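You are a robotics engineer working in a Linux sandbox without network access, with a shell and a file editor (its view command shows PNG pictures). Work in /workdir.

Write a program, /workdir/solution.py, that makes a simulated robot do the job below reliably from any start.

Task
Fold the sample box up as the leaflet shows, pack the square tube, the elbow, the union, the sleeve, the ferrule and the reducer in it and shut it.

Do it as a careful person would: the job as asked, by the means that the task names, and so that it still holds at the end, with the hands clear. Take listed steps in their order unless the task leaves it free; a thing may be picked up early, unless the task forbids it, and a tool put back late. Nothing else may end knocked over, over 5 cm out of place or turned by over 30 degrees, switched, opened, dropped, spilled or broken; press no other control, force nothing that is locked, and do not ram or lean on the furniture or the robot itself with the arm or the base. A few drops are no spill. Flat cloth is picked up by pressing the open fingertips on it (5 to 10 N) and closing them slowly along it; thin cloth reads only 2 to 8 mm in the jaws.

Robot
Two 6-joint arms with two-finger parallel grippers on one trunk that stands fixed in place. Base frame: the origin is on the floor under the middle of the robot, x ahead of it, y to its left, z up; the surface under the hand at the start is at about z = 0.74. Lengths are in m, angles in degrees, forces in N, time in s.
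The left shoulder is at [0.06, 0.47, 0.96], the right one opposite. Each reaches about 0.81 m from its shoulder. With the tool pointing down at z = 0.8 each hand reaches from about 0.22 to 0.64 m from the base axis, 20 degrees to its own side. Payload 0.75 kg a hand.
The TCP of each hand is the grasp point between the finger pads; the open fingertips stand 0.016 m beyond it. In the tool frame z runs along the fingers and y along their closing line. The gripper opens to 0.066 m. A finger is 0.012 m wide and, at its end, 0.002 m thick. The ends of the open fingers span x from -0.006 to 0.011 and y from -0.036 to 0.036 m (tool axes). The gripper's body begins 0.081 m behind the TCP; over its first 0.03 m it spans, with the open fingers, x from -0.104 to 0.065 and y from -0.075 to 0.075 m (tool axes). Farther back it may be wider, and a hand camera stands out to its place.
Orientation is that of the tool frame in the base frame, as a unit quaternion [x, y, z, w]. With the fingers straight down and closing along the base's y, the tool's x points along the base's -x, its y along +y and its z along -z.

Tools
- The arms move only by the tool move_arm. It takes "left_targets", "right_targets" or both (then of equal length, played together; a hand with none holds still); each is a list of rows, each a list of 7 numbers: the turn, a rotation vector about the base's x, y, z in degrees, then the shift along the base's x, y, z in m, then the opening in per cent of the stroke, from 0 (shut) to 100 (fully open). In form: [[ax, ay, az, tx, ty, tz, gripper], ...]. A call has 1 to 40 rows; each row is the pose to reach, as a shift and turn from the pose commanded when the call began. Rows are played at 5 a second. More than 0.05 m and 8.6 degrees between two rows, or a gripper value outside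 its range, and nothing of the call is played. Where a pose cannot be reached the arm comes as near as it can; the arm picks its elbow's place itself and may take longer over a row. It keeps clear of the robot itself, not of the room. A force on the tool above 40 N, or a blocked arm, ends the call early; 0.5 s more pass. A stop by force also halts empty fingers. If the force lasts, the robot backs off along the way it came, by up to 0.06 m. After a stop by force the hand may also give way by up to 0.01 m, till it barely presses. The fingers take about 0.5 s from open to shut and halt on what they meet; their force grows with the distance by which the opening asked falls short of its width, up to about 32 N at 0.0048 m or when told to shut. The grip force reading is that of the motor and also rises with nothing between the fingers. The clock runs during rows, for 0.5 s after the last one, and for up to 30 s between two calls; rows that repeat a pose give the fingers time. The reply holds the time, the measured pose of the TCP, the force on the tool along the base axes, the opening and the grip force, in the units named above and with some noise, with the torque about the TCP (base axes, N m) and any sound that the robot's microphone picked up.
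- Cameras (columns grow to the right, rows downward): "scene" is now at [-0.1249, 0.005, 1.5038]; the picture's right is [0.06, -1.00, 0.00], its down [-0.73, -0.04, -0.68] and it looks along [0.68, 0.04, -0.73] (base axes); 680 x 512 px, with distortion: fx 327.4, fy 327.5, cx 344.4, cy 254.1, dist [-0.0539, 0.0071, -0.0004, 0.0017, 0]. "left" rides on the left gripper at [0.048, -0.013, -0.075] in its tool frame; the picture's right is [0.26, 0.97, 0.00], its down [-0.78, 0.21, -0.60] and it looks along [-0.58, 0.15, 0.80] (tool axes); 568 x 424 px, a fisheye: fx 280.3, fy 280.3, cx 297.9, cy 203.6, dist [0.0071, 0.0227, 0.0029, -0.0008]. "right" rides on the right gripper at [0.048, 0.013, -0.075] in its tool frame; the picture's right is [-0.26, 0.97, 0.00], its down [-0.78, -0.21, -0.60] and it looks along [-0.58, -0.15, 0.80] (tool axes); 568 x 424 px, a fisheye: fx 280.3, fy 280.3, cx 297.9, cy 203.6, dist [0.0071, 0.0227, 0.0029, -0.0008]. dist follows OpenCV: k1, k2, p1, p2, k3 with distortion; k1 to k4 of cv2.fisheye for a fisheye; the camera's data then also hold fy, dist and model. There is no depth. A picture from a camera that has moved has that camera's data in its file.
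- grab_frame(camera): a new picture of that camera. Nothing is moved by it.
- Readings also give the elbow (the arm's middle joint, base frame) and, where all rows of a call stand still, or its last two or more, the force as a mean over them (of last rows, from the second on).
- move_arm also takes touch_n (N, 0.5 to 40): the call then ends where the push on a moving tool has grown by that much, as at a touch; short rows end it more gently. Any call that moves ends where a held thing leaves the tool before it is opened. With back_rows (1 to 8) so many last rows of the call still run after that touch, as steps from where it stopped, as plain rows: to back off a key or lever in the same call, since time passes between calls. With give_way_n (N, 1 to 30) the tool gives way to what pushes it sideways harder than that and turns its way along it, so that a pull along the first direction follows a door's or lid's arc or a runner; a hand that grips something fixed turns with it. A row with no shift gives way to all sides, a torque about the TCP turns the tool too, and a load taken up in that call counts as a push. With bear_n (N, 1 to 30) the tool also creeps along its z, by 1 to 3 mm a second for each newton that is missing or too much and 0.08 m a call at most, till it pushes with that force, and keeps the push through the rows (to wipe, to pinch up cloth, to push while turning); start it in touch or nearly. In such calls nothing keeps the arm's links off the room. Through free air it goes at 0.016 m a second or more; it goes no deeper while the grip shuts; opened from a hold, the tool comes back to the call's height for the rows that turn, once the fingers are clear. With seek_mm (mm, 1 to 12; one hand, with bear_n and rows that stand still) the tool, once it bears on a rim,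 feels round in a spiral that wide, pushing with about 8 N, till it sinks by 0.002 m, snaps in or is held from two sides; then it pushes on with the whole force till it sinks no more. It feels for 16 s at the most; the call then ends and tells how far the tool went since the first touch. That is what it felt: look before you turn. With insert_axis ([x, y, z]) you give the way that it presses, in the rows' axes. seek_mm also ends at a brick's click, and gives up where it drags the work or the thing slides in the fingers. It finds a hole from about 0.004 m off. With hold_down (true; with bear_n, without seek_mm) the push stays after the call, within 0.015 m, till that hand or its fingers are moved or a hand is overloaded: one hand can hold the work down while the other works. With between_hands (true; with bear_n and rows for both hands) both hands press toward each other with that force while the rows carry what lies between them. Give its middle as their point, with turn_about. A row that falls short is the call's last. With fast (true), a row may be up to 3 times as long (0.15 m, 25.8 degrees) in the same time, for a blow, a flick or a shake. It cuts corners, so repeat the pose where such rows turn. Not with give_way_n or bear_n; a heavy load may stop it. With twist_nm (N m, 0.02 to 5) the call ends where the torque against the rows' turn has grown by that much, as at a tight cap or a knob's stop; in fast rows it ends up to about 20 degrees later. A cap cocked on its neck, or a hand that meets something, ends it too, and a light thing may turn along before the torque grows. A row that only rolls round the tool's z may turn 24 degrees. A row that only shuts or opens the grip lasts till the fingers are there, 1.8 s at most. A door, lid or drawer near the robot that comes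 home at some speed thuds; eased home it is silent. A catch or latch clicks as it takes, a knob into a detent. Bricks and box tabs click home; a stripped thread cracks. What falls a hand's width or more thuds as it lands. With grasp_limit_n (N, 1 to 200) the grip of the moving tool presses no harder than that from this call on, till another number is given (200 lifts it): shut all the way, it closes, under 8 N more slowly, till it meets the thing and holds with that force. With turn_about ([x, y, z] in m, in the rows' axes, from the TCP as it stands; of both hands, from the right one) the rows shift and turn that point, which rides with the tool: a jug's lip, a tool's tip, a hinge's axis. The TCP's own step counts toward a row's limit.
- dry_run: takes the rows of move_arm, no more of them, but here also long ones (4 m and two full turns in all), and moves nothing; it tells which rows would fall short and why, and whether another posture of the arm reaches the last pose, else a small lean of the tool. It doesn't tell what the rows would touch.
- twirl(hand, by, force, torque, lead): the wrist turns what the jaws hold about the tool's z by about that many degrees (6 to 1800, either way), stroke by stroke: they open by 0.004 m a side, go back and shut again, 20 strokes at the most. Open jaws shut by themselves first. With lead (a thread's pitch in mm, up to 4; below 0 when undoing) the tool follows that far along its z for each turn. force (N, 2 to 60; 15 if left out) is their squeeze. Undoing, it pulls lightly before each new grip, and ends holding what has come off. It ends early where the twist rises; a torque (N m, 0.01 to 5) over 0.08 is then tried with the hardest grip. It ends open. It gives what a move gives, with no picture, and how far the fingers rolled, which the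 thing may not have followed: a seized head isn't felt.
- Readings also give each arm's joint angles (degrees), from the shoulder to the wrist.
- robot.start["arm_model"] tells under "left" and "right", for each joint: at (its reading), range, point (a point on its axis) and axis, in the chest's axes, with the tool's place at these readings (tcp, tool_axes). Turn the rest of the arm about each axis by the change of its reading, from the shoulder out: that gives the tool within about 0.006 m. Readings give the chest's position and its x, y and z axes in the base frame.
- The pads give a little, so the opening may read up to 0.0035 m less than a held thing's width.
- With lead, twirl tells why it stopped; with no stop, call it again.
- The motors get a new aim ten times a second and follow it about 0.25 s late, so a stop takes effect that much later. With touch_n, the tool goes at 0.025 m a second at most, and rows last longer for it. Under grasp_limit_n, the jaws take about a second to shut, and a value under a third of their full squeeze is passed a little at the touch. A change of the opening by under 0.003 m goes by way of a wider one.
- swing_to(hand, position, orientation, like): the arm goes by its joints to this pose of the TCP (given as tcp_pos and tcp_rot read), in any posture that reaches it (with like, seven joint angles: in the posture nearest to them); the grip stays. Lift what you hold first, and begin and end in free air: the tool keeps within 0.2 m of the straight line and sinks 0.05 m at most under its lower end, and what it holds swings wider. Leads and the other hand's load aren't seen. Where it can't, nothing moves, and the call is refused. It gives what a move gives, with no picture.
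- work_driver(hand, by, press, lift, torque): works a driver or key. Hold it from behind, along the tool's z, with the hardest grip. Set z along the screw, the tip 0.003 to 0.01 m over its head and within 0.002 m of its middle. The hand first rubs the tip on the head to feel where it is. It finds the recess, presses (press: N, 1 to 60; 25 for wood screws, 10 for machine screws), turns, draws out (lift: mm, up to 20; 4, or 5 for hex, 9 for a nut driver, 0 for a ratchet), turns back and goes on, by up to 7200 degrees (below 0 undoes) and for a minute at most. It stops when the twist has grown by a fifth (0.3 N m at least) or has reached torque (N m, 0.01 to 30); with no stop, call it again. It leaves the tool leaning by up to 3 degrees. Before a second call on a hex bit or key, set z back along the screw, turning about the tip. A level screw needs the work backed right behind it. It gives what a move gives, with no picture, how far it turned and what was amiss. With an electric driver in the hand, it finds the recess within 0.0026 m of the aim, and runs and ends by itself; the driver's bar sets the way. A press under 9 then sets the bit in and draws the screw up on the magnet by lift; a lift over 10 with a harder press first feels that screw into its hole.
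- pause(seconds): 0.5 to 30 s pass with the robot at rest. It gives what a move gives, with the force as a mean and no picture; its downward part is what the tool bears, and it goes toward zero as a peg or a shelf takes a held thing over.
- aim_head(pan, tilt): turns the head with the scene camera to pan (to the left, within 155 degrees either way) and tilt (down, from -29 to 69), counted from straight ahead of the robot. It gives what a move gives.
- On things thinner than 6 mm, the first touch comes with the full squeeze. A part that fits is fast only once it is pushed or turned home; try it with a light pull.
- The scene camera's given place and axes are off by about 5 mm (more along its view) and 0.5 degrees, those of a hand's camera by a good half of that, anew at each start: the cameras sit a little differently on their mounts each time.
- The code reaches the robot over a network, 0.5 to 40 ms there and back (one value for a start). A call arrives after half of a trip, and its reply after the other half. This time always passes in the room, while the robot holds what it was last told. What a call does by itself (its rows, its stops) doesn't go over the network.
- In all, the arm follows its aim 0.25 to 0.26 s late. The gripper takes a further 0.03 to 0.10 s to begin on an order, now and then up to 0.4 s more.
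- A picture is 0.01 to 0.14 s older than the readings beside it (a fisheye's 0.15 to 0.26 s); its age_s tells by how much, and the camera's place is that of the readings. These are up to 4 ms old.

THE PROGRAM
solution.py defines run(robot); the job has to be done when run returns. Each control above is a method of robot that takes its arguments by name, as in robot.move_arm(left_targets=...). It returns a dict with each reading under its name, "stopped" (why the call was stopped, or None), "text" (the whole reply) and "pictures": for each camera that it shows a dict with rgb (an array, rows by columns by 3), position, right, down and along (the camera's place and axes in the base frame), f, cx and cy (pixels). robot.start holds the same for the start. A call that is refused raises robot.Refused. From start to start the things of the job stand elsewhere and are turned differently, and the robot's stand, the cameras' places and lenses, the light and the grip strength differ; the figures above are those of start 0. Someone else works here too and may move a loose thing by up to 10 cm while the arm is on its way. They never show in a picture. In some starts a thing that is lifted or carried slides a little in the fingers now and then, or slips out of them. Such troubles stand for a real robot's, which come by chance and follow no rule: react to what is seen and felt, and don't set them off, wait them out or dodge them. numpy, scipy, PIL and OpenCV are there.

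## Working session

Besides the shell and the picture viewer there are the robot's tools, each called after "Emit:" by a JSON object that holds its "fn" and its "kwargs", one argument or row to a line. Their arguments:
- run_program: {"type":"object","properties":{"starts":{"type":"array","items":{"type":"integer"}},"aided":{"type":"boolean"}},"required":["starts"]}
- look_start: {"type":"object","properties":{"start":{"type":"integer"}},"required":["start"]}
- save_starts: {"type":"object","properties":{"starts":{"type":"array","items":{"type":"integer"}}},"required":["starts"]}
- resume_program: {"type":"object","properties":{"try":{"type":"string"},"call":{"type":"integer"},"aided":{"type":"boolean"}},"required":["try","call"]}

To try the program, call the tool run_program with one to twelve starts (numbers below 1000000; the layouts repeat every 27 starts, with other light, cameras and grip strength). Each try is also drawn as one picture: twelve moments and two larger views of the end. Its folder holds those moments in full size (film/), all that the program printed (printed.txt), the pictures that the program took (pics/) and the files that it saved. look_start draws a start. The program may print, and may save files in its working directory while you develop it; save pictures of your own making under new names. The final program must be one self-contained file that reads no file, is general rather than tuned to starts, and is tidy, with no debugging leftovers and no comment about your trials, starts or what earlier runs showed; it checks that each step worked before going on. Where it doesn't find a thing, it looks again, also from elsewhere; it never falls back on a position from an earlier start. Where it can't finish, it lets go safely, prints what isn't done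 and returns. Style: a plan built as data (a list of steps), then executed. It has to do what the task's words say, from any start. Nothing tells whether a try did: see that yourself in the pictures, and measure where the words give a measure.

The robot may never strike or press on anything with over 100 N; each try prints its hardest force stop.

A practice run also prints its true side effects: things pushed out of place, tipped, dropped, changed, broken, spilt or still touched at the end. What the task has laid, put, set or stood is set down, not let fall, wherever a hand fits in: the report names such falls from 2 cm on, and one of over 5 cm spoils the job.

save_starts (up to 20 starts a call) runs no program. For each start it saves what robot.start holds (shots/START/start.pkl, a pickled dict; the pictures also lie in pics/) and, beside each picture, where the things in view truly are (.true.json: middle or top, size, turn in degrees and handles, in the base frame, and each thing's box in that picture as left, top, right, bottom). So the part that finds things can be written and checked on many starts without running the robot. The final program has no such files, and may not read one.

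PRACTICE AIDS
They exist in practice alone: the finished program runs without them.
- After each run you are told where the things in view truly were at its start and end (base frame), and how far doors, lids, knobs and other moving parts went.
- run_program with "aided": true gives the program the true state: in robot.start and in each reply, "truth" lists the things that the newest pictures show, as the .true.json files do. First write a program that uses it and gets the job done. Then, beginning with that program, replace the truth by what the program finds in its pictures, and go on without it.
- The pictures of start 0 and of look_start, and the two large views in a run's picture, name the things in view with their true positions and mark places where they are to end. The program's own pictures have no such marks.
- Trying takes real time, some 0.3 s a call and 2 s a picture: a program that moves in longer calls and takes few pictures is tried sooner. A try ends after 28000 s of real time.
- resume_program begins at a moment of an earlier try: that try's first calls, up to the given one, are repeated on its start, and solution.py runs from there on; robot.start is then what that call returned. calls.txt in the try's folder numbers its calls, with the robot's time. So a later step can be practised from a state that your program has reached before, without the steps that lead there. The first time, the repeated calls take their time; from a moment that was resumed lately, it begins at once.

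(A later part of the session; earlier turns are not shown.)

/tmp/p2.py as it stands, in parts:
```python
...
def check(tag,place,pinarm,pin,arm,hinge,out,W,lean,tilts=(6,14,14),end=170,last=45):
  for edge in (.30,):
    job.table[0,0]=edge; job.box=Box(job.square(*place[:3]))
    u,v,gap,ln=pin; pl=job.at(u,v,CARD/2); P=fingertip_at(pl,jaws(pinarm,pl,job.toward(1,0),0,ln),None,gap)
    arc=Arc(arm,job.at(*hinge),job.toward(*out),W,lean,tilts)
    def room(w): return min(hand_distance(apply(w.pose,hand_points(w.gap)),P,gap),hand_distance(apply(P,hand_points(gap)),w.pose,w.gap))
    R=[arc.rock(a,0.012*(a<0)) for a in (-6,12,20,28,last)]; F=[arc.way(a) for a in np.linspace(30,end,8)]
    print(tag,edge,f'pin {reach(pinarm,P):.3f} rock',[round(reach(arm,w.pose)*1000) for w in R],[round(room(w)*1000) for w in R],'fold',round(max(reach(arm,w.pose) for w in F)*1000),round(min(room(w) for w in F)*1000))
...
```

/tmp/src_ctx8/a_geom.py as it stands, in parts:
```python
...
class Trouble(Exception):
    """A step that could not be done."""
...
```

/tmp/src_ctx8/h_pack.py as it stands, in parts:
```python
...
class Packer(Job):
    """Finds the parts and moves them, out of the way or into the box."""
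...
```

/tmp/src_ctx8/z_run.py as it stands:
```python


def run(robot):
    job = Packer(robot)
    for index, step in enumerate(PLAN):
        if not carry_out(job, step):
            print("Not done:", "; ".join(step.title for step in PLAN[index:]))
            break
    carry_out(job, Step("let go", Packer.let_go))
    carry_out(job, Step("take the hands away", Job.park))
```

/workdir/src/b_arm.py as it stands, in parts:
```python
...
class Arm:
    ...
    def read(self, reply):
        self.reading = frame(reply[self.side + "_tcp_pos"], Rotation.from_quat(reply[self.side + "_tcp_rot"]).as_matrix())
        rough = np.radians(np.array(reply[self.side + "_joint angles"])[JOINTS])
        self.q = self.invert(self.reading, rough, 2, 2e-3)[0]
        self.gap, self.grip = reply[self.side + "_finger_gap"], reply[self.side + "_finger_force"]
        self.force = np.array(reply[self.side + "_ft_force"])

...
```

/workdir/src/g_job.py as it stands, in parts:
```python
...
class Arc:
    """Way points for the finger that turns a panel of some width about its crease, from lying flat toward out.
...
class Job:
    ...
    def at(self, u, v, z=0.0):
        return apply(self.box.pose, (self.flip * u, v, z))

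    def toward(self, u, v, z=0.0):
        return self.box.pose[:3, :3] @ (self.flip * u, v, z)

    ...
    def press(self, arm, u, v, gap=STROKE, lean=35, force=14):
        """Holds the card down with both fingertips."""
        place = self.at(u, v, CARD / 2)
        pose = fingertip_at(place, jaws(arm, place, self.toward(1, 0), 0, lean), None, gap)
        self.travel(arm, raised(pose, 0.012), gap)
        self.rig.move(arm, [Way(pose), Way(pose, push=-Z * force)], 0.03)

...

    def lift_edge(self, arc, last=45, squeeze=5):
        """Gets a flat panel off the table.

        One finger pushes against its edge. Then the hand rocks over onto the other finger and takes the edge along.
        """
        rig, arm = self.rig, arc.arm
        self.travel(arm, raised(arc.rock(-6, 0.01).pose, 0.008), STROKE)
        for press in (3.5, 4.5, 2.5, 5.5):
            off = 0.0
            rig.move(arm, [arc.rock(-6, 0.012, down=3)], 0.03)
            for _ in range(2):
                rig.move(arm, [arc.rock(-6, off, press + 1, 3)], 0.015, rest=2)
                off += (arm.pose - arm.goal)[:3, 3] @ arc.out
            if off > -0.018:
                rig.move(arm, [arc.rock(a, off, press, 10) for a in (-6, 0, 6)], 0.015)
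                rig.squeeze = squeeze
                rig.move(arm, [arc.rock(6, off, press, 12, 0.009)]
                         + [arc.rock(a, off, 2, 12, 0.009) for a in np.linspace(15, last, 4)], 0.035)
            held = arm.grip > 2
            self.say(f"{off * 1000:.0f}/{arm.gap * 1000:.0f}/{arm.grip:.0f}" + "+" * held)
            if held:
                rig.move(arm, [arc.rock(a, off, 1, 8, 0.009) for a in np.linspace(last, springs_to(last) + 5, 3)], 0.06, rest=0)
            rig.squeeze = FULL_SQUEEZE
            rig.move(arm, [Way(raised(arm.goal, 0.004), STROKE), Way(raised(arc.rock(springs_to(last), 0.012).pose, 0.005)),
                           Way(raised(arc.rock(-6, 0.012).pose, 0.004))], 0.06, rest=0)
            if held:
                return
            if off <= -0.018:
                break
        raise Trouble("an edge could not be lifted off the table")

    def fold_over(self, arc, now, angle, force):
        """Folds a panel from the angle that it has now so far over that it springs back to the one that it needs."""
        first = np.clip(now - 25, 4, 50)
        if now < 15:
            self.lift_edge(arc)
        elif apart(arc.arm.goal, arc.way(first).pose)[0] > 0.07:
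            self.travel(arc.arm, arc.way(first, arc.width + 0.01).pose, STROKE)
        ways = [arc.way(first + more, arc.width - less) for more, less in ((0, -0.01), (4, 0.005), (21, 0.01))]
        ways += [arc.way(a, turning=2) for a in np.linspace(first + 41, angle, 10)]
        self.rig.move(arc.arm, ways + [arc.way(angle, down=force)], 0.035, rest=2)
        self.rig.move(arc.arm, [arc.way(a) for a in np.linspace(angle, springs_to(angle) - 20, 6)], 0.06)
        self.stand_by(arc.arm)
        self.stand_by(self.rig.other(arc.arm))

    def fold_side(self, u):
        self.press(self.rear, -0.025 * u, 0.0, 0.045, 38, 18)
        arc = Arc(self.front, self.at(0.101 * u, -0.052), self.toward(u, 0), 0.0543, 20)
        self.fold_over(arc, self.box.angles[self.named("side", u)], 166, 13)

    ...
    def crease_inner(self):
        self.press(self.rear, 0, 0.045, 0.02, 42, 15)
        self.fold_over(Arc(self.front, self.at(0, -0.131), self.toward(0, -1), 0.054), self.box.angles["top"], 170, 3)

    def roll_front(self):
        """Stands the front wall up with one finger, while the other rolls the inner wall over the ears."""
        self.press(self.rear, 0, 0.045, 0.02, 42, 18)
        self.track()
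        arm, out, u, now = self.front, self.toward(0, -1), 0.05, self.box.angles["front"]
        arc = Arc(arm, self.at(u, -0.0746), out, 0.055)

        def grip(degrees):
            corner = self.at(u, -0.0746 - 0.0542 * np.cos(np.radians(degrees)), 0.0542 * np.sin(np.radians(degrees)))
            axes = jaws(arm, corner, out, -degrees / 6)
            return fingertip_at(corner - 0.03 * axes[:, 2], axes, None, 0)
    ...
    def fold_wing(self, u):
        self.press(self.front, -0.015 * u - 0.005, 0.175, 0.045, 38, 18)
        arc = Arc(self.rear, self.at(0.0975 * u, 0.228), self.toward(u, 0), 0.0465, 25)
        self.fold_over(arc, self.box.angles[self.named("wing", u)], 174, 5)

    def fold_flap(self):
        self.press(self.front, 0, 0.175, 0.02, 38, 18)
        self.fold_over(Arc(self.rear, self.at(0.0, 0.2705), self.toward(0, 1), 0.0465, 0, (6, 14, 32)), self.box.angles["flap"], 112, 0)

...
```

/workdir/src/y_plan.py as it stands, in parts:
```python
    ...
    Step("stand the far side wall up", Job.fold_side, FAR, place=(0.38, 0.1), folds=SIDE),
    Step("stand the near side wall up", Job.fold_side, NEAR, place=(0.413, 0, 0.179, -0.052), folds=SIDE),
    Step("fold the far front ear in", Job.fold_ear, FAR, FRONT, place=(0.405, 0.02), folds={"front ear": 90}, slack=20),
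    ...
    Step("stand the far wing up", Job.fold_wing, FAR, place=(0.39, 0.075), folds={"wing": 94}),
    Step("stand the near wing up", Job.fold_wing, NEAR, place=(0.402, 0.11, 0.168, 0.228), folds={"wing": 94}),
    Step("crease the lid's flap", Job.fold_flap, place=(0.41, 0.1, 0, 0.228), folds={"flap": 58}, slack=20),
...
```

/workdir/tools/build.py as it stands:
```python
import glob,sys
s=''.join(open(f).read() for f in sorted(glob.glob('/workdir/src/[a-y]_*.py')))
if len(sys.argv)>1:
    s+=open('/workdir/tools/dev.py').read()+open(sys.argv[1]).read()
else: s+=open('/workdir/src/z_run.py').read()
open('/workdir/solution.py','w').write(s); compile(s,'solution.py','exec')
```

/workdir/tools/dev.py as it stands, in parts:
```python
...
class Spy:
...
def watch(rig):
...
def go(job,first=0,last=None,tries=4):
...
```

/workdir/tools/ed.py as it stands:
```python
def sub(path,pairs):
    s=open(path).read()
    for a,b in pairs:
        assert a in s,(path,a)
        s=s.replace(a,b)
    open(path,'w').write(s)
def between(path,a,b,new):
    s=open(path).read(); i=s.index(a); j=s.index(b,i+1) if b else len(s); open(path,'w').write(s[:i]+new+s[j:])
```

```bash
cd /workdir && cat src/a_geom.py src/e_calib.py; sed -n 1,110p src/c_box.py; cat /tmp/p2.py; cat exp/e15.py; cat tools/lib.py
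```

```text
import re
from functools import cached_property
from itertools import combinations

import cv2
import numpy as np
from scipy.ndimage import gaussian_filter, map_coordinates, median_filter
from scipy.optimize import least_squares
from scipy.spatial.distance import cdist
from scipy.spatial.transform import Rotation

TABLE = 0.74
CARD = 0.0016
X, Y, Z = np.eye(3)


class Trouble(Exception):
    """A step that could not be done."""


class Halted(Trouble):
    """A move that ended early."""


# ---------------------------------------------------------------- geometry

def unit(v):
    v = np.asarray(v, float)
    return v / (np.linalg.norm(v, axis=-1, keepdims=True) + 1e-12)


def rot(vector):
    """Rotation matrix of a rotation vector in radians."""
    return cv2.Rodrigues(np.asarray(vector, float))[0]


def rotvec(matrix):
    return Rotation.from_matrix(matrix).as_rotvec()


def frame(place=(0, 0, 0), axes=None):
    pose = np.eye(4)
    pose[:3, 3] = place
    if axes is not None:
        pose[:3, :3] = axes
    return pose


def turn(axis, degrees, pivot=(0, 0, 0)):
    """The rigid motion that turns about an axis through a pivot."""
    axes = rot(unit(axis) * np.radians(degrees))
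    return frame(pivot - axes @ np.asarray(pivot, float), axes)


def inverse(pose):
    return frame(-pose[:3, :3].T @ pose[:3, 3], pose[:3, :3].T)


def apply(pose, points):
    return np.asarray(points, float) @ pose[:3, :3].T + pose[:3, 3]


def twist(values):
    """A small motion given as rotation vector and shift."""
    return frame(values[3:6], rot(values[:3]))


def blend(first, second, share):
    step = rotvec(second[:3, :3] @ first[:3, :3].T)
    return frame(first[:3, 3] + share * (second[:3, 3] - first[:3, 3]), rot(step * share) @ first[:3, :3])


def apart(first, second):
    """Distance and angle (degrees) between two poses."""
    return (np.linalg.norm(first[:3, 3] - second[:3, 3]),
            np.degrees(np.linalg.norm(rotvec(second[:3, :3] @ first[:3, :3].T))))


def wrap(degrees):
    return (degrees + 180) % 360 - 180


def heading(degrees):
    return np.array([np.cos(np.radians(degrees)), np.sin(np.radians(degrees)), 0.0])


def bearing(vector):
    return np.degrees(np.arctan2(vector[1], vector[0]))


def tool_axes(along, closing):
    """Tool axes with the fingers along one direction and their closing line nearest to another."""
    z = unit(along)
    y = unit(closing - z * np.dot(closing, z))
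    return np.column_stack([np.cross(y, z), y, z])


# ---------------------------------------------------------------- pictures

class Picture:
    """One picture with its lens, its pose in the room and two maps: log brightness and log red/blue."""

    def __init__(self, data):
        self.rgb = np.asarray(data["rgb"])[..., :3]
        axes = Rotation.from_matrix(np.column_stack([data["right"], data["down"], data["along"]])).as_matrix()
        self.pose = frame(data["position"], axes)
        self.focal = np.array([data["f"], data.get("fy", data["f"])], float)
        self.centre = np.array([data["cx"], data["cy"]], float)
        self.dist = np.array(data.get("dist", np.zeros(5)), float)
        self.fisheye = data.get("model") == "fisheye"
        values = self.rgb.astype(np.float32) + 4
        self.warmth = gaussian_filter(np.log(values[..., 0] / values[..., 2]), 0.8)
        self.light = gaussian_filter(np.log(values.mean(2)), 0.7)
        self.hidden = np.zeros(self.light.shape, np.float32)

    @cached_property
    def colours(self):
        """Log red/green and log green/blue, both against the table's, and log brightness."""
        logs = np.log(gaussian_filter(self.rgb.astype(np.float32) + 4, (0.7, 0.7, 0)))
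        pixels = self.project(np.stack(np.broadcast_arrays(np.arange(0.3, 0.68, 0.008)[:, None], np.arange(-0.52, 0.52, 0.008), TABLE), -1))
        light, warmth = self.sample(self.light, pixels), self.sample(self.warmth, pixels)
        lit = light > np.percentile(light[light > 0], 90) - 0.5
        table = pixels[lit & (warmth < np.percentile(warmth[lit], 15) + 0.12)]
        return [layer - np.median(self.sample(layer, table)) for layer in (logs[..., 0] - logs[..., 1], logs[..., 1] - logs[..., 2])] + [self.light]

    @cached_property
    def brown(self):
        """Up to 1 where the picture shows card, down to -1 where it shows something else, 0 where the robot hides it."""
        return np.clip((self.colours[0] + self.colours[1] - 0.23) / 0.12, -1, 1) * (1 - self.hidden)

    def lens(self, local):
        """Pixels of points given in the camera's frame."""
        k = self.dist
        if self.fisheye:
            radius = np.hypot(local[..., 0], local[..., 1]) + 1e-12
            angle = np.minimum(np.arctan2(radius, local[..., 2]), 1.7)
            a2 = angle * angle
            scale = angle * (1 + a2 * (k[0] + a2 * (k[1] + a2 * (k[2] + a2 * k[3])))) / radius
            return local[..., :2] * scale[..., None] * self.focal + self.centre
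        depth = np.maximum(local[..., 2], 1e-3)
        x, y = local[..., 0] / depth, local[..., 1] / depth
        r2 = np.minimum(x * x + y * y, 3.0)
        gain = 1 + r2 * (k[0] + r2 * (k[1] + r2 * k[4]))
        bent = np.stack([x * gain + 2 * k[2] * x * y + k[3] * (r2 + 2 * x * x),
                         y * gain + k[2] * (r2 + 2 * y * y) + 2 * k[3] * x * y], -1)
        return bent * self.focal + self.centre

    def project(self, points):
        return self.lens(apply(inverse(self.pose), points))

    def rays(self, pixels):
        pixels = np.asarray(pixels, float).reshape(-1, 1, 2)
        matrix = np.array([[self.focal[0], 0, self.centre[0]], [0, self.focal[1], self.centre[1]], [0, 0, 1]])
        undo = cv2.fisheye.undistortPoints if self.fisheye else cv2.undistortPoints
        flat = undo(pixels, matrix, self.dist).reshape(-1, 2)
        return unit(np.column_stack([flat, np.ones(len(flat))])) @ self.pose[:3, :3].T

    def on_plane(self, pixels, height):
        rays = self.rays(pixels)
        return self.pose[:3, 3] + rays * ((height - self.pose[2, 3]) / rays[:, 2])[:, None]

    def sample(self, image, pixels, outside=0.0):
        return map_coordinates(image, [pixels[..., 1], pixels[..., 0]], order=1, cval=outside)


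# ---------------------------------------------------------------- calibration

# The left hand's views of the blank (x, y, z, yaw, lean, roll); the right hand mirrors them.
VIEWS = [(0.30, 0.19, 0.93, 0, 0, 0), (0.30, 0.15, 0.86, -45, 5, 0), (0.42, 0.2, 0.88, -90, 10, 0), (0.45, 0.15, 0.85, -70, 25, 30),
         (0.32, 0.14, 0.85, 0, 20, 40), (0.27, 0.2, 0.85, -45, 5, -10), (0.37, 0.22, 0.83, -70, 20, 0)]


def leaning(yaw, lean, roll=0):
    """Tool axes: fingers down, then leant toward the heading yaw and rolled about themselves (degrees)."""
    return rot(Z * np.radians(yaw)) @ rot(Y * np.radians(180 - lean)) @ rot(Z * np.radians(roll))


def fit_arms(arms, pictures, pose):
    """Fits the arms' joint offsets, the cameras' mounts and the blank's pose to pictures of the flat blank."""
    mounts = {side: fit_mount(pictures[side], side) for side in arms}

    def unpack(values):
        blank = shifted(pose, np.r_[0, 0, values[24], values[25:27], 0])
        return blank, {side: (values[12 * i:12 * i + 6], mounts[side] @ twist(values[12 * i + 6:12 * i + 12]))
                       for i, side in enumerate(arms)}

    def misfit(values, views):
        blank, models = unpack(values)
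        rows = [values / np.array(([0.015, 0.012, 0.012, 0.05, 0.02, 0.08] + [0.005] * 3 + [0.0007] * 3) * 2 + [0.03, 0.02, 0.02])]
        for side, q, seen, root in views:
            expected = inverse(arms[side].chain(q + models[side][0])[0] @ models[side][1]) @ blank
            rows.append(root @ np.r_[rotvec(expected[:3, :3] @ seen[:3, :3].T), expected[:3, 3] - seen[:3, 3]])
        return np.concatenate(rows)

    values = np.zeros(27)
    for spans, rolls, least in (((45, 35, 25, 16, 10, 6, 3, 3), (0, -6, 6), 0.7), ((14, 9, 6, 3, 3), (0,), 0.7), ((6, 3, 2), (0,), 0.75)):
        blank, models = unpack(values)
        views = []
        for side, arm in arms.items():
            for picture in pictures[side]:
                for roll in rolls:
                    picture.pose = arm.chain(picture.q + models[side][0])[0] @ turn(Z, roll) @ models[side][1]
                    found, information, share = fit_view(picture, Box(blank), spans)
                    if share > least:
                        axes = np.kron(np.eye(2), picture.pose[:3, :3].T)
                        seen = inverse(picture.pose) @ found
                        spread = axes @ np.linalg.inv(information + np.eye(6)) @ axes.T * 9 + np.diag([0.003] * 3 + [0.0008] * 3) ** 2
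                        views.append((side, picture.q, seen, np.linalg.cholesky(np.linalg.inv(spread)).T))
                        break
        values = least_squares(misfit, values, args=(views,), x_scale=0.01, loss="soft_l1").x
    blank, models = unpack(values)
    for side, arm in arms.items():
        arm.offsets, arm.mount = models[side]
        arm.goal = arm.pose
    return blank, {side: sum(view[0] == side for view in views) for side in arms}


# ---------------------------------------------------------------- the box

def mirrored(half):
    return half + [(-x, y) for x, y in reversed(half)]


def blank_panels():
    """Each panel of the flat blank: its parent, a point on its crease, the way it extends from there, its outline.

    The blank's frame has its origin in the middle of the floor, y toward the lid and z up.
    """
    panels = {
        "floor": (None, (0, 0), Y, mirrored([(0.101, -0.0746), (0.101, 0.0746)])),
        "front": ("floor", (0, -0.0746), -Y, mirrored([(0.1015, -0.1288), (0.1015, -0.0746)])),
        "top": ("front", (0, -0.1288), -Y, mirrored([(0.099, -0.1333), (0.099, -0.1288)])),
        "inner": ("top", (0, -0.1333), -Y, mirrored([(0.096, -0.185), (0.099, -0.1333)])),
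        "back": ("floor", (0, 0.0746), Y, mirrored([(0.101, 0.0746), (0.101, 0.1285)])),
        "lid": ("back", (0, 0.1285), Y, mirrored([(0.0975, 0.1285), (0.0975, 0.2705)])),
        "flap": ("lid", (0, 0.2705), Y, mirrored([(0.093, 0.2705), (0.0805, 0.317)])),
    }
    side = [(0.101, -0.0722), (0.1553, -0.0722), (0.1553, 0.0722), (0.101, 0.0722)]
    front_ear = [(0.1033, -0.1305), (0.1445, -0.1305), (0.1535, -0.111), (0.1535, -0.0722), (0.1033, -0.0722)]
    back_ear = [(0.1033, 0.0722), (0.1535, 0.0722), (0.1535, 0.112), (0.1435, 0.1315), (0.1033, 0.1315)]
    wing = [(0.0975, 0.1345), (0.105, 0.1362), (0.113, 0.141), (0.129, 0.1585), (0.144, 0.186), (0.144, 0.2495),
            (0.0975, 0.266)]
    for sign, mark in ((1, "+"), (-1, "-")):
        for name, parent, pivot, way, outline in (
                ("side", "floor", (0.101, 0), X, side),
                ("front ear", "side" + mark, (0.128, -0.0722), -Y, front_ear),
                ("back ear", "side" + mark, (0.128, 0.0722), Y, back_ear),
                ("wing", "lid", (0.0975, 0.2), X, wing)):
            panels[name + mark] = (parent, (sign * pivot[0], pivot[1]), way * [sign, 1, 1],
                                   [(sign * x, y) for x, y in outline[::sign]])
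    return {name: (parent, np.array([*pivot, 0.0]), way, np.array([(x, y, 0.0) for x, y in outline]))
            for name, (parent, pivot, way, outline) in panels.items()}


PANELS = blank_panels()
NAMES = list(PANELS)


def carried_by(name):
    """The panel and all that hang on it."""
    return [name] + [further for other in NAMES if PANELS[other][0] == name for further in carried_by(other)]


def edge_samples(step=0.005):
    """Points along the cut edges and creases: panel, place, outward normal and the panel beyond a crease (or -1)."""
    rows = []
    for index, (name, (parent, pivot, way, outline)) in enumerate(PANELS.items()):
        for first, second in zip(outline, np.roll(outline, -1, 0)):
            length = np.linalg.norm(second - first)
            normal = np.cross(unit(second - first), Z)
            count = int(length / step) if length > 0.007 else 0
            for share in (np.arange(count) + 0.5) / max(count, 1):
                place = first + share * (second - first)
                if any(PANELS[child][0] == name and abs((place - PANELS[child][1]) @ PANELS[child][2]) < 1e-4
                       for child in NAMES):
                    continue
                crease = parent is not None and abs((place - pivot) @ way) < 1e-4
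                rows.append((index, place, normal, NAMES.index(parent) if crease else -1))
    return [np.array(column) for column in zip(*rows)]


EDGES = edge_samples()


class Box:
    """Where the floor of the box lies and how far each crease is folded (degrees)."""

    def __init__(self, pose, angles=None):
        self.pose = pose
        self.angles = dict.fromkeys(NAMES[1:], 0.0) | (angles or {})

    def changed(self, angles):
        return Box(self.pose, self.angles | angles)

    def frames(self):
        """For each panel, the motion that takes its flat outline to where it is."""
        frames = {"floor": self.pose}
        for name, (parent, pivot, way, _) in PANELS.items():
            if parent:
                frames[name] = frames[parent] @ turn(np.cross(way, Z), self.angles[name], pivot)
        return frames

    def corners(self):
        return {name: apply(pose, PANELS[name][3]) for name, pose in self.frames().items()}

    def surface(self):
        """Points all over those panels that stand off the table."""
        shares = np.linspace(0, 1, 7)[:, None]
        points = np.vstack([first + shares * (second - first) for corners in self.corners().values()
                            for first, second in combinations(corners[::1 + len(corners) // 7], 2)])
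        return points[points[:, 2] >= min(TABLE + 0.01, points[:, 2].max())]

    def cast(self, origin, rays):
        """For each ray, the first panel that it meets (-1 for none) and how far away."""
        nearest, which = np.full(len(rays), np.inf), np.full(len(rays), -1)
        for index, (name, pose) in enumerate(self.frames().items()):
            start, ways = apply(inverse(pose), origin), rays @ pose[:3, :3]
            reach = -start[2] / np.where(np.abs(ways[:, 2]) < 1e-9, 1e-9, ways[:, 2])
            outline = PANELS[name][3][:, :2]
            sides = np.roll(outline, -1, 0) - outline
            inward = np.column_stack([-sides[:, 1], sides[:, 0]])
            spots = start[:2] + ways[:, :2] * reach[:, None]
            hit = (spots @ inward.T >= (outline * inward).sum(1)).all(1) & (reach > 0) & (reach < nearest)
            nearest[hit], which[hit] = reach[hit], index
        return which, nearest
exec(open('/workdir/tools/lib.py').read()); exec(open('/workdir/tools/dev.py').read())
job=load('/workdir/runs/066_start12/a.pkl'); rig=job.rig
for a in rig.arms.values(): a.offsets=np.zeros(6)
def reach(a,P): return np.linalg.norm(P[:3,3]-.2*P[:3,2]-a.shoulder)
def check(tag,place,pinarm,pin,arm,hinge,out,W,lean,tilts=(6,14,14),end=170,last=45):
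  for edge in (.30,):
    job.table[0,0]=edge; job.box=Box(job.square(*place[:3]))
    u,v,gap,ln=pin; pl=job.at(u,v,CARD/2); P=fingertip_at(pl,jaws(pinarm,pl,job.toward(1,0),0,ln),None,gap)
    arc=Arc(arm,job.at(*hinge),job.toward(*out),W,lean,tilts)
    def room(w): return min(hand_distance(apply(w.pose,hand_points(w.gap)),P,gap),hand_distance(apply(P,hand_points(gap)),w.pose,w.gap))
    R=[arc.rock(a,0.012*(a<0)) for a in (-6,12,20,28,last)]; F=[arc.way(a) for a in np.linspace(30,end,8)]
    print(tag,edge,f'pin {reach(pinarm,P):.3f} rock',[round(reach(arm,w.pose)*1000) for w in R],[round(room(w)*1000) for w in R],'fold',round(max(reach(arm,w.pose) for w in F)*1000),round(min(room(w) for w in F)*1000))
F,R=job.front,job.rear

for last in (38,):
  for pv,pu,ln in ((.01,.02,45),(.02,.02,45),(.015,.02,42)):
    check(f'near side {pv} {pu}',(.413,0,.175),R,(pu,pv,.045,ln),F,(-.101,-.055),(-1,0),.0543,25,last=last)
  for pv,pu,ln in ((.165,.018,45),(.158,.018,45)):
    check(f'near wing {pv} {pu}',(.402,.1,.168),F,(pu,pv,.045,ln),R,(-.0975,.234),(-1,0),.0465,25,last=last)
  check('flap',(.41,.1,0),F,(-0.015,.165,.02,45),R,(0.015,.2705),(0,1),.0465,0,(6,14,32),112,38)
  check('inner',(.415,.02,0),R,(0,.045,.02,42),F,(0,-.131),(0,-1),.054,0,last=50)

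def run(robot):
    spy=Spy(robot); job=load('/workdir/runs/066_start12/a.pkl',spy); rig=job.rig; watch(rig)
    u=-1; name={'side+':'right side','side-':'left side'}[job.named('side',u)]; arm=job.front
    W=0.0543; out=job.toward(u,0); hinge=job.at(0.101*u,-0.03); hinge[2]=TABLE
    job.press(job.rear,0.04,0.01,0.045,42,13)
    def ang():
        rig.look(arm.side); t=spy.truth.get(name); return t['now'] if t and t['call']==spy.n else np.nan
    def way(t,down,P,off=0.0,cmd=STROKE,lean=0):
        axes=jaws(arm,hinge,out,t,lean); h=max(0,CARD-STROKE*np.sin(np.radians(t)))
        return Way(fingertip_at(hinge+out*(np.sqrt(W*W-h*h)+off)+Z*h,axes,out,STROKE),cmd,-Z*down-out*P)
    def state(): 
        t=np.degrees(np.arcsin(arm.pose[:3,1]@Z*np.sign(arm.pose[:3,1]@-out))); tip=apply(arm.pose,TIP+Y*np.sign(arm.pose[:3,1]@out)*arm.gap/2)-hinge
        return f' {t:.1f}/{tip[2]*1000:.1f}/{tip@np.cross(Z,out)*1000:.1f}:{ang():.1f}'
    def limit(G): rig.note(spy.move_arm(**{arm.side+'_targets':[[0,0,0,0,0,0,arm.opening/STROKE*100]]},grasp_limit_n=G))
    first=True; limit(5)
    for F,P,reset in ((10,4,0),(10,4,0),(10,2.5,1),(10,6,1)):
        above=raised(way(5,0,0,0.01).pose,0.01)
        if first: job.travel(arm,above,STROKE); first=False
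        if reset: rig.move(arm,[Way(raised(way(5,0,0,-0.01).pose,0.01)),way(5,3,0,-0.01),Way(raised(way(5,0,0,-0.01).pose,0.01))],0.05)
        rig.move(arm,[Way(above,STROKE),way(5,3,0,0.01),way(5,3,P+1)],0.03,2)
        tip=apply(arm.pose,TIP+Y*np.sign(arm.pose[:3,1]@out)*STROKE/2); shift=(tip-hinge)@out-W; hinge=hinge+out*shift
        rig.move(arm,[way(5,F,P)],0.03); s=f'shift {shift*1000:.0f}'+state()
        for t in (2.5,1.5,.7,0,-.7,-1.5,-2.5): rig.move(arm,[way(t,F,P)],0.03,0); s+=state()
        rig.move(arm,[way(-3,F+3,P/2,0,0.058)],.03,3); s+=state()+f' g{arm.gap*1000:.0f}'
        rig.move(arm,[way(-10.5,F+3,P/2,0,0.056)],.03,1); s+=state()+f' g{arm.gap*1000:.0f}'
        B=spy.truth['sample box']; print((F,P,reset),s,B['centre'][:2],B['yaw'])
        rig.move(arm,[Way(arm.goal),Way(frame(out*0.004+Z*.003)@arm.goal,STROKE),Way(above)],0.05,rest=0)
import glob,pickle,json,os,sys
from PIL import Image,ImageDraw
for f in sorted(glob.glob('/workdir/src/[a-y]_*.py')): exec(compile(open(f).read(),f,'exec'))
np.set_printoptions(precision=4,suppress=True,linewidth=200)
def loadpic(png):
    d=json.load(open(png[:-4]+'.json')); d['rgb']=np.array(Image.open(png).convert('RGB')); return Picture(d)
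def truth(s):
    seen={}
    for c in ['scene','left','right']:
        for t in json.load(open(f'/workdir/shots/{s}/pics/000_{c}.true.json'))['things']: seen.setdefault(t['name'],t)
    return seen
def unpack_pic(d):
    rgb=cv2.imdecode(np.frombuffer(d['png'],np.uint8),1); P=d['pose']
    p=Picture(dict(rgb=rgb,right=P[:3,0],down=P[:3,1],along=P[:3,2],position=P[:3,3],f=d['focal'][0],fy=d['focal'][1],cx=d['centre'][0],cy=d['centre'][1],dist=d['dist'],model='fisheye' if d['fisheye'] else None))
    dark = p.light < np.percentile(p.light, 90) - 0.95
    dark &= p.warmth < np.median(p.warmth[dark]) + 0.3
    p.hidden = cv2.dilate(cv2.morphologyEx(dark.astype(np.float32), cv2.MORPH_OPEN, np.ones((4, 4))), np.ones((5, 5)))
    return p
def true_pose(n,t):
    c=np.array(t['centre']); P=frame((c[0],c[1],TABLE))@turn(Z,t['yaw'])
    if n=='elbow': P=P@turn(Z,45)@frame((0,-.0105,0))
    return P
```

```bash
cd /workdir && cat > /tmp/e.py <<'EOF'
exec(open('/workdir/tools/ed.py').read())
sub('/workdir/src/g_job.py',[
("def lift_edge(self, arc, last=45, squeeze=5):","def lift_edge(self, arc, last):"),
("rig.squeeze = squeeze\n","rig.squeeze = 5\n"),
("""            if held:
                return
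            if off <= -0.018:""","""            if held:
                arc.hinge = arc.hinge + arc.out * np.clip(off, -0.006, 0.006)
                return
            if off <= -0.018:"""),
("def fold_over(self, arc, now, angle, force):","def fold_over(self, arc, now, angle, force, lift=38):"),
("self.lift_edge(arc)\n","self.lift_edge(arc, lift)\n"),
("self.press(self.rear, -0.025 * u, 0.0, 0.045, 38, 18)","self.press(self.rear, -0.02 * u, 0.02, 0.045, 45)"),
("self.at(0.101 * u, -0.052), self.toward(u, 0), 0.0543, 20)","self.at(0.101 * u, -0.055), self.toward(u, 0), 0.0543, 25)"),
("self.box.angles[\"top\"], 170, 3)","self.box.angles[\"top\"], 170, 3, 50)"),
("self.press(self.front, -0.015 * u - 0.005, 0.175, 0.045, 38, 18)","self.press(self.front, -0.018 * u, 0.158, 0.045, 45)"),
("self.at(0.0975 * u, 0.228), self.toward(u, 0), 0.0465, 25)","self.at(0.0975 * u, 0.234), self.toward(u, 0), 0.0465, 25)"),
("self.press(self.front, 0, 0.175, 0.02, 38, 18)","self.press(self.front, -0.03, 0.165, 0.02, 45)"),
("Arc(self.rear, self.at(0.0, 0.2705)","Arc(self.rear, self.at(0.03, 0.2705)"),
("self.press(self.rear, 0, 0.045, 0.02, 42, 18)","self.press(self.rear, 0, 0.045, 0.02, 42, 15)"),
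])
sub('/workdir/src/y_plan.py',[("(0.413, 0, 0.179, -0.052)","(0.413, 0, 0.176, -0.055)"),("(0.402, 0.11, 0.168, 0.228)","(0.402, 0.1, 0.168, 0.234)")])
sub('/workdir/src/a_geom.py',[("lit = light > np.percentile(light[light > 0], 90) - 0.5","""if (light > 0).sum() < 100:
            raise Trouble("the table is not in view")
        lit = light > np.percentile(light[light > 0], 90) - 0.5""")])
EOF
python3 /tmp/e.py && cat > /tmp/p3.py <<'EOF'
exec(open('/tmp/p2.py').read().split("for last in")[0])
check('far side',(.38,.1,0),R,(-.02,.02,.045,45),F,(.101,-.055),(1,0),.0543,25,last=38)
check('near side',(.413,0,.176),R,(.02,.02,.045,45),F,(-.101,-.055),(-1,0),.0543,25,last=38)
check('far wing',(.39,.075,0),F,(-.018,.158,.045,45),R,(.0975,.234),(1,0),.0465,25,last=38)
check('near wing',(.402,.1,.168),F,(.018,.158,.045,45),R,(-.0975,.234),(-1,0),.0465,25,last=38)
for pu,au,ln in ((-.03,.03,0),(-.035,.035,0),(0,0,20),(0,0,30),(.02,-.02,25),(-.02,.02,25)):
  check(f'flap {pu} {au} {ln}',(.41,.1,0),F,(pu,.165,.02,45),R,(au,.2705),(0,1),.0465,ln,(6,14,32),112,38)
check('inner',(.415,.02,0),R,(0,.045,.02,42),F,(0,-.131),(0,-1),.054,0,last=50)
EOF
python3 /tmp/p3.py
```

```text
far side 0.3 pin 0.505 rock [574, 519, 483, 449, 411] [69, 31, 29, 34, 22] fold 563 48
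near side 0.3 pin 0.534 rock [491, 530, 527, 526, 525] [69, 31, 29, 34, 22] fold 499 48
far wing 0.3 pin 0.515 rock [569, 519, 487, 455, 420] [55, 22, 27, 31, 22] fold 561 43
near wing 0.3 pin 0.574 rock [430, 469, 467, 467, 468] [55, 22, 27, 31, 22] fold 436 43
flap -0.03 0.03 0 0.3 pin 0.506 rock [459, 495, 509, 524, 543] [63, 34, 30, 27, 13] fold 465 43
flap -0.035 0.035 0 0.3 pin 0.503 rock [463, 499, 513, 527, 547] [65, 37, 34, 31, 19] fold 469 46
flap 0 0 20 0.3 pin 0.525 rock [434, 472, 472, 474, 478] [63, 33, 26, 22, 7] fold 440 42
flap 0 0 30 0.3 pin 0.525 rock [434, 472, 465, 460, 457] [63, 33, 25, 21, 15] fold 440 42
flap 0.02 -0.02 25 0.3 pin 0.539 rock [418, 457, 455, 455, 456] [63, 33, 26, 25, 15] fold 424 42
flap -0.02 0.02 25 0.3 pin 0.512 rock [451, 487, 483, 480, 479] [63, 33, 29, 25, 7] fold 456 42
inner 0.3 pin 0.471 rock [444, 487, 505, 523, 575] [134, 92, 81, 75, 16] fold 479 64
```

```bash
cd /workdir && cat > /tmp/e.py <<'EOF'
exec(open('/workdir/tools/ed.py').read())
sub('/workdir/src/g_job.py',[
("self.press(self.front, -0.03, 0.165, 0.02, 45)","self.press(self.front, -0.035, 0.165, 0.02, 45)"),
("Arc(self.rear, self.at(0.03, 0.2705)","Arc(self.rear, self.at(0.035, 0.2705)"),
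("170, 3, 50)","170, 3, 47)"),
])
EOF
python3 /tmp/e.py && cat > exp/f15.py <<'EOF'

def run(robot):
    spy=Spy(robot); job=Packer(spy); watch(job.rig)
    go(job,last=15,tries=2)
EOF
python3 tools/build.py exp/f15.py
```

```text
(no output)
```

Emit:
{"fn": "run_program", "kwargs": {
  "starts": [12,10,7],
  "aided": true
}}

```text
start 12: the program ran to its end; ended at 488 s after 209 calls; force stops 0; side effects: none; picture: runs/072_start12/film.png
truly, at the start (base frame, m): sample box middle [0.409, 0.037, 0.741], turned -180.0 degrees; square tube middle [0.642, 0.426, 0.75], turned 44.0 degrees; sample box inside top [0.409, 0.036, 0.742], turned -180.0 degrees; elbow middle [0.422, 0.386, 0.752], turned -74.0 degrees; union middle [0.674, 0.343, 0.755], turned -92.0 degrees; sleeve middle [0.631, -0.371, 0.75], turned 3.0 degrees; ferrule middle [0.408, -0.326, 0.751], turned -142.0 degrees; reducer middle [0.309, -0.344, 0.755], turned -159.0 degrees; sample box inner wall middle [0.408, 0.198, 0.741], turned to -0.0 degrees (shut 90.0, open 0.0); sample box wall top middle [0.408, 0.169, 0.741], turned to -0.0 degrees (shut 90.0, open 0.0); sample box front wall middle [0.408, 0.139, 0.741], turned to -0.0 degrees (shut 90.0, open 0.0); sample box right lid wing middle [0.292, -0.167, 0.741], turned to 0.0 degrees (shut 90.0, open 0.0); sample box right front ear middle [0.281, 0.138, 0.741], turned to -0.0 degrees (shut 90.0, open 0.0); sample box right back ear middle [0.282, -0.064, 0.741], turned to 0.0 degrees (shut 90.0, open 0.0); sample box lid middle [0.41, -0.162, 0.741], turned to 0.0 degrees (shut 90.0, open 0.0); sample box back wall middle [0.41, -0.064, 0.741], turned to -0.0 degrees (shut 90.0, open 0.0)
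truly, at the end (base frame, m): sample box middle [0.409, 0.003, 0.741], turned -180.0 degrees; square tube middle [0.642, 0.426, 0.75], turned 44.0 degrees; sample box inside top [0.409, 0.002, 0.742], turned -180.0 degrees; elbow middle [0.422, 0.386, 0.752], turned -74.0 degrees; union middle [0.674, 0.343, 0.755], turned -92.0 degrees; sleeve middle [0.631, -0.371, 0.75], turned 3.0 degrees; ferrule middle [0.447, -0.397, 0.751], turned -171.0 degrees; reducer middle [0.347, -0.417, 0.755], turned 170.0 degrees; sample box inner wall middle [0.408, 0.151, 0.783], turned to 16.7 degrees (shut 90.0, open 0.0); sample box wall top middle [0.408, 0.129, 0.764], turned to 0.9 degrees (shut 90.0, open 0.0); sample box right front ear middle [0.333, 0.075, 0.771], turned to 89.0 degrees (shut 90.0, open 0.0); sample box lid middle [0.41, -0.197, 0.741], turned to 0.0 degrees (shut 90.0, open 0.0); sample box front wall middle [0.408, 0.102, 0.752], turned to 24.2 degrees (shut 90.0, open 0.0); sample box right lid wing middle [0.292, -0.201, 0.741], turned to 0.2 degrees (shut 90.0, open 0.0); sample box right back ear middle [0.334, -0.07, 0.771], turned to 90.4 degrees (shut 90.0, open 0.0); sample box back wall middle [0.409, -0.099, 0.741], turned to -0.0 degrees (shut 90.0, open 0.0)
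truly, parts that move: sample box inner wall turns from 90 (shut) to 0 (open) degrees: -0 at the start, -0.4 to 37.2 on the way, 16.7 at the end; sample box wall top turns from 90 (shut) to 0 (open) degrees: -0 at the start, -0.2 to 11 on the way, 0.9 at the end; sample box front wall turns from 90 (shut) to 0 (open) degrees: -0 at the start, -0.2 to 50.2 on the way, 24.2 at the end; sample box right lid wing turns from 90 (shut) to 0 (open) degrees: 0 at the start, 0 to 0.2 on the way, 0.2 at the end; sample box right front ear turns from 90 (shut) to 0 (open) degrees: -0 at the start, -44.3 to 170.9 on the way, 89 at the end; sample box right back ear turns from 90 (shut) to 0 (open) degrees: 0 at the start, -29.2 to 172 on the way, 90.4 at the end; sample box lid turns from 90 (shut) to 0 (open) degrees: 0 at the start, -0.1 to 0.1 on the way, 0 at the end; sample box back wall turns from 90 (shut) to 0 (open) degrees: -0 at the start, -0.1 to 0.2 on the way, -0 at the end
0 27 
1 29 <29 squ 0.81 e8 elb 1.20 e3 uni 1.08 e5 sle 1.14 e6 fer 1.08 e3 red 1.39 e4>
2 47 (31 red 1.04 d3 e1) gap 40.9 gap 40.9 (38 red 1.48 d3 e2) (40 fer 1.00 d3 e1) gap 24.0 gap 24.0 (47 fer 1.05 d3 e2)
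3 77 [53 0.87] -4/53/0 -9/61/4+ [77 0.94 Lside 82 Lfe -22 Lbe -21]
4 125 [83 0.90 Lfe -21/-18] [89 0.92 Lbe -18/-18] -2/53/0 -7/53/0 -8/54/0 -9/62/4+ [125 0.93 Rside 83 Rfe -27/-27 Rbe -28/-28]
5 142 [131 0.89] [142 0.89 Lfe 94]
6 152 [152 0.89 Rfe 91/90]
7 162 [162 0.87 Lbe 92]
8 172 [172 0.88 Rbe 89/91]
9 195 -2/55/0 -4/62/4+ [195 0.86 front 17/22 top 24/1 inner -1/17]
crease the inner wall: the fold is not as it should be
9 209 [199 0.86 top 23/1] [209 0.90 top 22/1]
crease the inner wall: the fold is not as it should be
NOT DONE crease the inner wall

start 10: the program ran to its end; ended at 639 s after 302 calls; force stops 1, the hardest at 40 N; side effects: none; picture: runs/072_start10/film.png
truly, at the start (base frame, m): sample box middle [0.416, -0.04, 0.741], turned 28.0 degrees; square tube middle [0.338, 0.325, 0.75], turned -141.0 degrees; sample box inside top [0.415, -0.039, 0.742], turned 28.0 degrees; elbow middle [0.563, 0.3, 0.752], turned -120.0 degrees; union middle [0.638, -0.095, 0.755], turned 57.0 degrees; sleeve middle [0.312, -0.533, 0.75], turned -92.0 degrees; ferrule middle [0.474, -0.352, 0.751], turned 138.0 degrees; reducer middle [0.349, -0.43, 0.755], turned 151.0 degrees; sample box back wall middle [0.368, 0.049, 0.741], turned to -0.0 degrees (shut 90.0, open 0.0); sample box lid middle [0.321, 0.135, 0.741], turned to -0.0 degrees (shut 90.0, open 0.0); sample box right lid wing middle [0.423, 0.195, 0.741], turned to 0.0 degrees (shut 90.0, open 0.0); sample box left lid wing middle [0.215, 0.082, 0.741], turned to 0.0 degrees (shut 90.0, open 0.0); sample box right back ear middle [0.48, 0.109, 0.741], turned to 0.0 degrees (shut 90.0, open 0.0); sample box left back ear middle [0.255, -0.012, 0.741], turned to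 0.0 degrees (shut 90.0, open 0.0); sample box lid flap middle [0.276, 0.218, 0.741], turned to 0.0 degrees (shut 90.0, open 0.0); sample box right side middle [0.529, 0.021, 0.741], turned to -0.0 degrees (shut 90.0, open 0.0)
truly, at the end (base frame, m): sample box middle [0.405, -0.012, 0.741], turned 0.0 degrees; square tube middle [0.346, 0.357, 0.75], turned 179.0 degrees; sample box inside top [0.405, -0.011, 0.742], turned 0.0 degrees; elbow middle [0.564, 0.382, 0.752], turned -48.0 degrees; union middle [0.575, -0.384, 0.755], turned 29.0 degrees; sleeve middle [0.312, -0.533, 0.75], turned -92.0 degrees; ferrule middle [0.479, -0.364, 0.751], turned 123.0 degrees; reducer middle [0.349, -0.43, 0.755], turned 151.0 degrees; sample box wall top middle [0.406, -0.121, 0.786], turned to 28.7 degrees (shut 90.0, open 0.0); sample box inner wall middle [0.405, -0.096, 0.796], turned to 81.1 degrees (shut 90.0, open 0.0); sample box left front ear middle [0.33, -0.086, 0.771], turned to 87.5 degrees (shut 90.0, open 0.0); sample box front wall middle [0.405, -0.104, 0.762], turned to 51.2 degrees (shut 90.0, open 0.0); sample box lid middle [0.403, 0.187, 0.741], turned to -0.0 degrees (shut 90.0, open 0.0); sample box left lid wing middle [0.285, 0.19, 0.741], turned to 0.2 degrees (shut 90.0, open 0.0); sample box left back ear middle [0.329, 0.06, 0.771], turned to 89.7 degrees (shut 90.0, open 0.0); sample box back wall middle [0.404, 0.089, 0.741], turned to 0.0 degrees (shut 90.0, open 0.0)
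truly, parts that move: sample box back wall turns from 90 (shut) to 0 (open) degrees: -0 at the start, -0.1 to 1.1 on the way, 0 at the end; sample box lid turns from 90 (shut) to 0 (open) degrees: -0 at the start, -0.1 to 0.1 on the way, -0 at the end; sample box right lid wing turns from 90 (shut) to 0 (open) degrees: 0 at the start, 0 to 0.2 on the way, 0.2 at the end; sample box left lid wing turns from 90 (shut) to 0 (open) degrees: 0 at the start, 0 to 0.3 on the way, 0.2 at the end; sample box right back ear turns from 90 (shut) to 0 (open) degrees: 0 at the start, -33.3 to 172 on the way, 92.4 at the end; sample box left back ear turns from 90 (shut) to 0 (open) degrees: 0 at the start, -28.9 to 172 on the way, 89.7 at the end; sample box lid flap turns from 90 (shut) to 0 (open) degrees: 0 at the start, 0 to 0.4 on the way, 0.3 at the end; sample box right side turns from 90 (shut) to 0 (open) degrees: -0 at the start, -0 to 152.7 on the way, 87.9 at the end
0 27 
1 29 <29 squ 0.83 e4 elb 1.04 e10 uni 1.11 e9 sle 1.15 e11 fer 1.23 e9 red 1.58 e9>
2 65 (31 fer 1.13 d3 e7) gap 24.5 gap 24.5 (38 fer 1.17 d2 e7) (40 squ 0.83 d1 e4) gap 19.2 gap 19.2 (47 squ 0.88 d2 e4) (49 elb 1.55 d4 e7) gap 23.4 gap 23.4 (56 elb 1.42 d2 e9) (58 uni 1.08 d0 e9) gap 33.7 gap 33.7 (65 uni 0.81 d1 e10)
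3 107 [71 0.84] [77 0.85 moved 9 5] [83 0.87] -4/54/0 -10/60/5+ [107 0.92 Rside 82 Rfe -20 Rbe -20]
4 155 [113 0.86 Rfe -20/-17] [119 0.86] -3/53/0 -6/53/0 -7/53/0 -8/63/5+ [155 0.90 Lside 82 Lfe -27/-27 Lbe -28/-28]
5 172 [161 0.86 Rbe -19/-17] [172 0.89 Rfe 92]
6 182 [182 0.88 Lfe 89/90]
7 192 [192 0.87 Rbe 94]
8 202 [202 0.87 Lbe 91/90]
9 225 -1/51/0 -3/62/6+ [225 0.85 top 81/6 inner 4/83]
  [241 move_arm] stopped in row 2 (right hand): the force on the tool passed its limit at 40 N 
10 241 [230 0.79 Rside 81/80 Rbe 94/93 Lside 84/83]
roll the front wall over the ears: stopped in row 2 (right hand): the force on the tool passed its limit at 40 N (the readings are from after the stop); the commanded pose is now the measured one
  [264 move_arm] stopped in row 3 (right hand): the held thing left the tool
  [267 move_arm] stopped in row 4 (right hand): the held thing left the tool
10 302 [249 0.86 front 51/50 top 0/5 inner 89/84] [254 0.78] w6.5 w6.4 w6.3 w6.2 w6.2 w6.1 w6.3 clicks 0 [302 0.86 front 51/51 top 33/29 inner 77/81]
roll the front wall over the ears: the fold is not as it should be
NOT DONE roll the front wall over the ears

start 7: the program ran to its end; ended at 671 s after 329 calls; force stops 0; side effects: none; picture: runs/072_start7/film.png
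truly, at the start (base frame, m): sample box middle [0.442, 0.01, 0.741], turned 180.0 degrees; square tube middle [0.298, 0.448, 0.75], turned -30.0 degrees; sample box inside top [0.442, 0.009, 0.742], turned 180.0 degrees; elbow middle [0.475, 0.386, 0.752], turned -103.0 degrees; union middle [0.596, 0.264, 0.755], turned 92.0 degrees; sleeve middle [0.518, -0.3, 0.752], turned 121.0 degrees; ferrule middle [0.389, -0.353, 0.751], turned -144.0 degrees; reducer middle [0.466, -0.507, 0.755], turned -48.0 degrees; sample box lid middle [0.441, -0.19, 0.741], turned to 0.0 degrees (shut 90.0, open 0.0); sample box right lid wing middle [0.323, -0.193, 0.741], turned to -0.0 degrees (shut 90.0, open 0.0); sample box back wall middle [0.442, -0.092, 0.741], turned to -0.0 degrees (shut 90.0, open 0.0); sample box right back ear middle [0.314, -0.091, 0.741], turned to -0.0 degrees (shut 90.0, open 0.0); sample box lid flap middle [0.441, -0.284, 0.741], turned to -0.0 degrees (shut 90.0, open 0.0); sample box right front ear middle [0.315, 0.112, 0.741], turned to -0.0 degrees (shut 90.0, open 0.0); sample box left lid wing middle [0.56, -0.194, 0.741], turned to 0.0 degrees (shut 90.0, open 0.0); sample box right side middle [0.314, 0.01, 0.741], turned to -0.0 degrees (shut 90.0, open 0.0)
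truly, at the end (base frame, m): sample box middle [0.411, 0.017, 0.741], turned -177.0 degrees; square tube middle [0.298, 0.448, 0.75], turned -30.0 degrees; sample box inside top [0.411, 0.016, 0.742], turned -177.0 degrees; elbow middle [0.475, 0.386, 0.752], turned -103.0 degrees; union middle [0.578, 0.355, 0.755], turned 0.0 degrees; sleeve middle [0.525, -0.383, 0.75], turned 107.0 degrees; ferrule middle [0.388, -0.387, 0.751], turned -162.0 degrees; reducer middle [0.466, -0.507, 0.755], turned -48.0 degrees; sample box wall top middle [0.405, 0.126, 0.785], turned to 29.2 degrees (shut 90.0, open 0.0); sample box inner wall middle [0.407, 0.101, 0.796], turned to 82.1 degrees (shut 90.0, open 0.0); sample box right front ear middle [0.333, 0.086, 0.771], turned to 87.7 degrees (shut 90.0, open 0.0); sample box front wall middle [0.406, 0.109, 0.762], turned to 50.7 degrees (shut 90.0, open 0.0); sample box lid middle [0.422, -0.182, 0.741], turned to 0.0 degrees (shut 90.0, open 0.0); sample box right lid wing middle [0.304, -0.192, 0.741], turned to 0.2 degrees (shut 90.0, open 0.0); sample box right back ear middle [0.34, -0.059, 0.771], turned to 90.0 degrees (shut 90.0, open 0.0); sample box back wall middle [0.417, -0.085, 0.741], turned to -0.0 degrees (shut 90.0, open 0.0)
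truly, parts that move: sample box lid turns from 90 (shut) to 0 (open) degrees: 0 at the start, -0.2 to 0.2 on the way, 0 at the end; sample box right lid wing turns from 90 (shut) to 0 (open) degrees: -0 at the start, -0 to 0.2 on the way, 0.2 at the end; sample box back wall turns from 90 (shut) to 0 (open) degrees: -0 at the start, -0.3 to 1.4 on the way, -0 at the end; sample box right back ear turns from 90 (shut) to 0 (open) degrees: -0 at the start, -29.6 to 172 on the way, 90 at the end; sample box lid flap turns from 90 (shut) to 0 (open) degrees: -0 at the start, -0.2 to 0.5 on the way, 0.4 at the end; sample box right front ear turns from 90 (shut) to 0 (open) degrees: -0 at the start, -54.6 to 171.3 on the way, 87.7 at the end; sample box left lid wing turns from 90 (shut) to 0 (open) degrees: 0 at the start, 0 to 0.3 on the way, 0.2 at the end; sample box right side turns from 90 (shut) to 0 (open) degrees: -0 at the start, -0 to 158.4 on the way, 84.1 at the end
0 27 
1 29 <29 squ 0.74 e6 elb 1.06 e6 uni 0.97 e7 sle 1.00 e7 fer 1.15 e7 red 1.49 e9>
2 56 (31 fer 1.22 d5 e10) gap 24.0 gap 24.0 (38 fer 1.32 d4 e10) (40 sle 1.15 d4 e10) gap 31.2 gap 31.2 (47 sle 1.27 d2 e12) (49 uni 1.45 d1 e6) gap 32.0 gap 32.0 (56 uni 1.59 d2 e5)
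   new 78 {'left hand out of reach, approached as far as the arm can': "row 2 (row 2: the arm can't take that pose from this posture; short by 0.021 m and 7.0 degrees)"}
  [78 move_arm] left hand out of reach, approached as far as the arm can: row 2 (row 2: the arm can't take that pose from this posture; short by 0.021 m and 7.0 degrees)
3 78 [62 0.87] [68 0.88] -4/54/0
stand the far side wall up: a pose was out of reach
3 110 [86 0.94 Lside 1 Lfe 0 Lbe -0] [92 0.89] -5/61/2+ [110 0.95 Lside 85 Lfe -30 Lbe -30]
4 158 [116 0.88 Lfe -27/-26] [122 0.88] -1/53/0 -5/52/0 -1/53/0 -7/62/5+ [158 0.91 Rside 84 Rfe -27/-26 Rbe -28/-29]
5 175 [164 0.88] [175 0.90 Lfe 93]
6 185 [185 0.89 Rfe 91/90]
7 195 [195 0.89 Lbe 89]
8 205 [205 0.87 Rbe 91/91]
9 222 -2/62/5+ [222 0.84 top 84/6 inner 7/83]
  [240 move_arm] stopped in row 3 (left hand): the held thing left the tool
10 276 [227 0.73 Rside 85/84 Lside 83/82 Lfe 94/90 Lbe 90/91] w7.8 w6.0 w6.3 w6.1 w6.1 w6.1 w6.0 clicks 0 [276 0.88 front 50/51 top 61/29 inner 49/82]
roll the front wall over the ears: the fold is not as it should be
10 329 [280 0.89 front 51/51 top 53/29 inner 56/82] [285 0.83] w7.9 w6.4 w6.2 w6.0 w6.0 w6.2 w6.2 clicks 0 [329 0.90 front 51/51 top 36/29 inner 74/82]
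roll the front wall over the ears: the fold is not as it should be
NOT DONE roll the front wall over the ears
```

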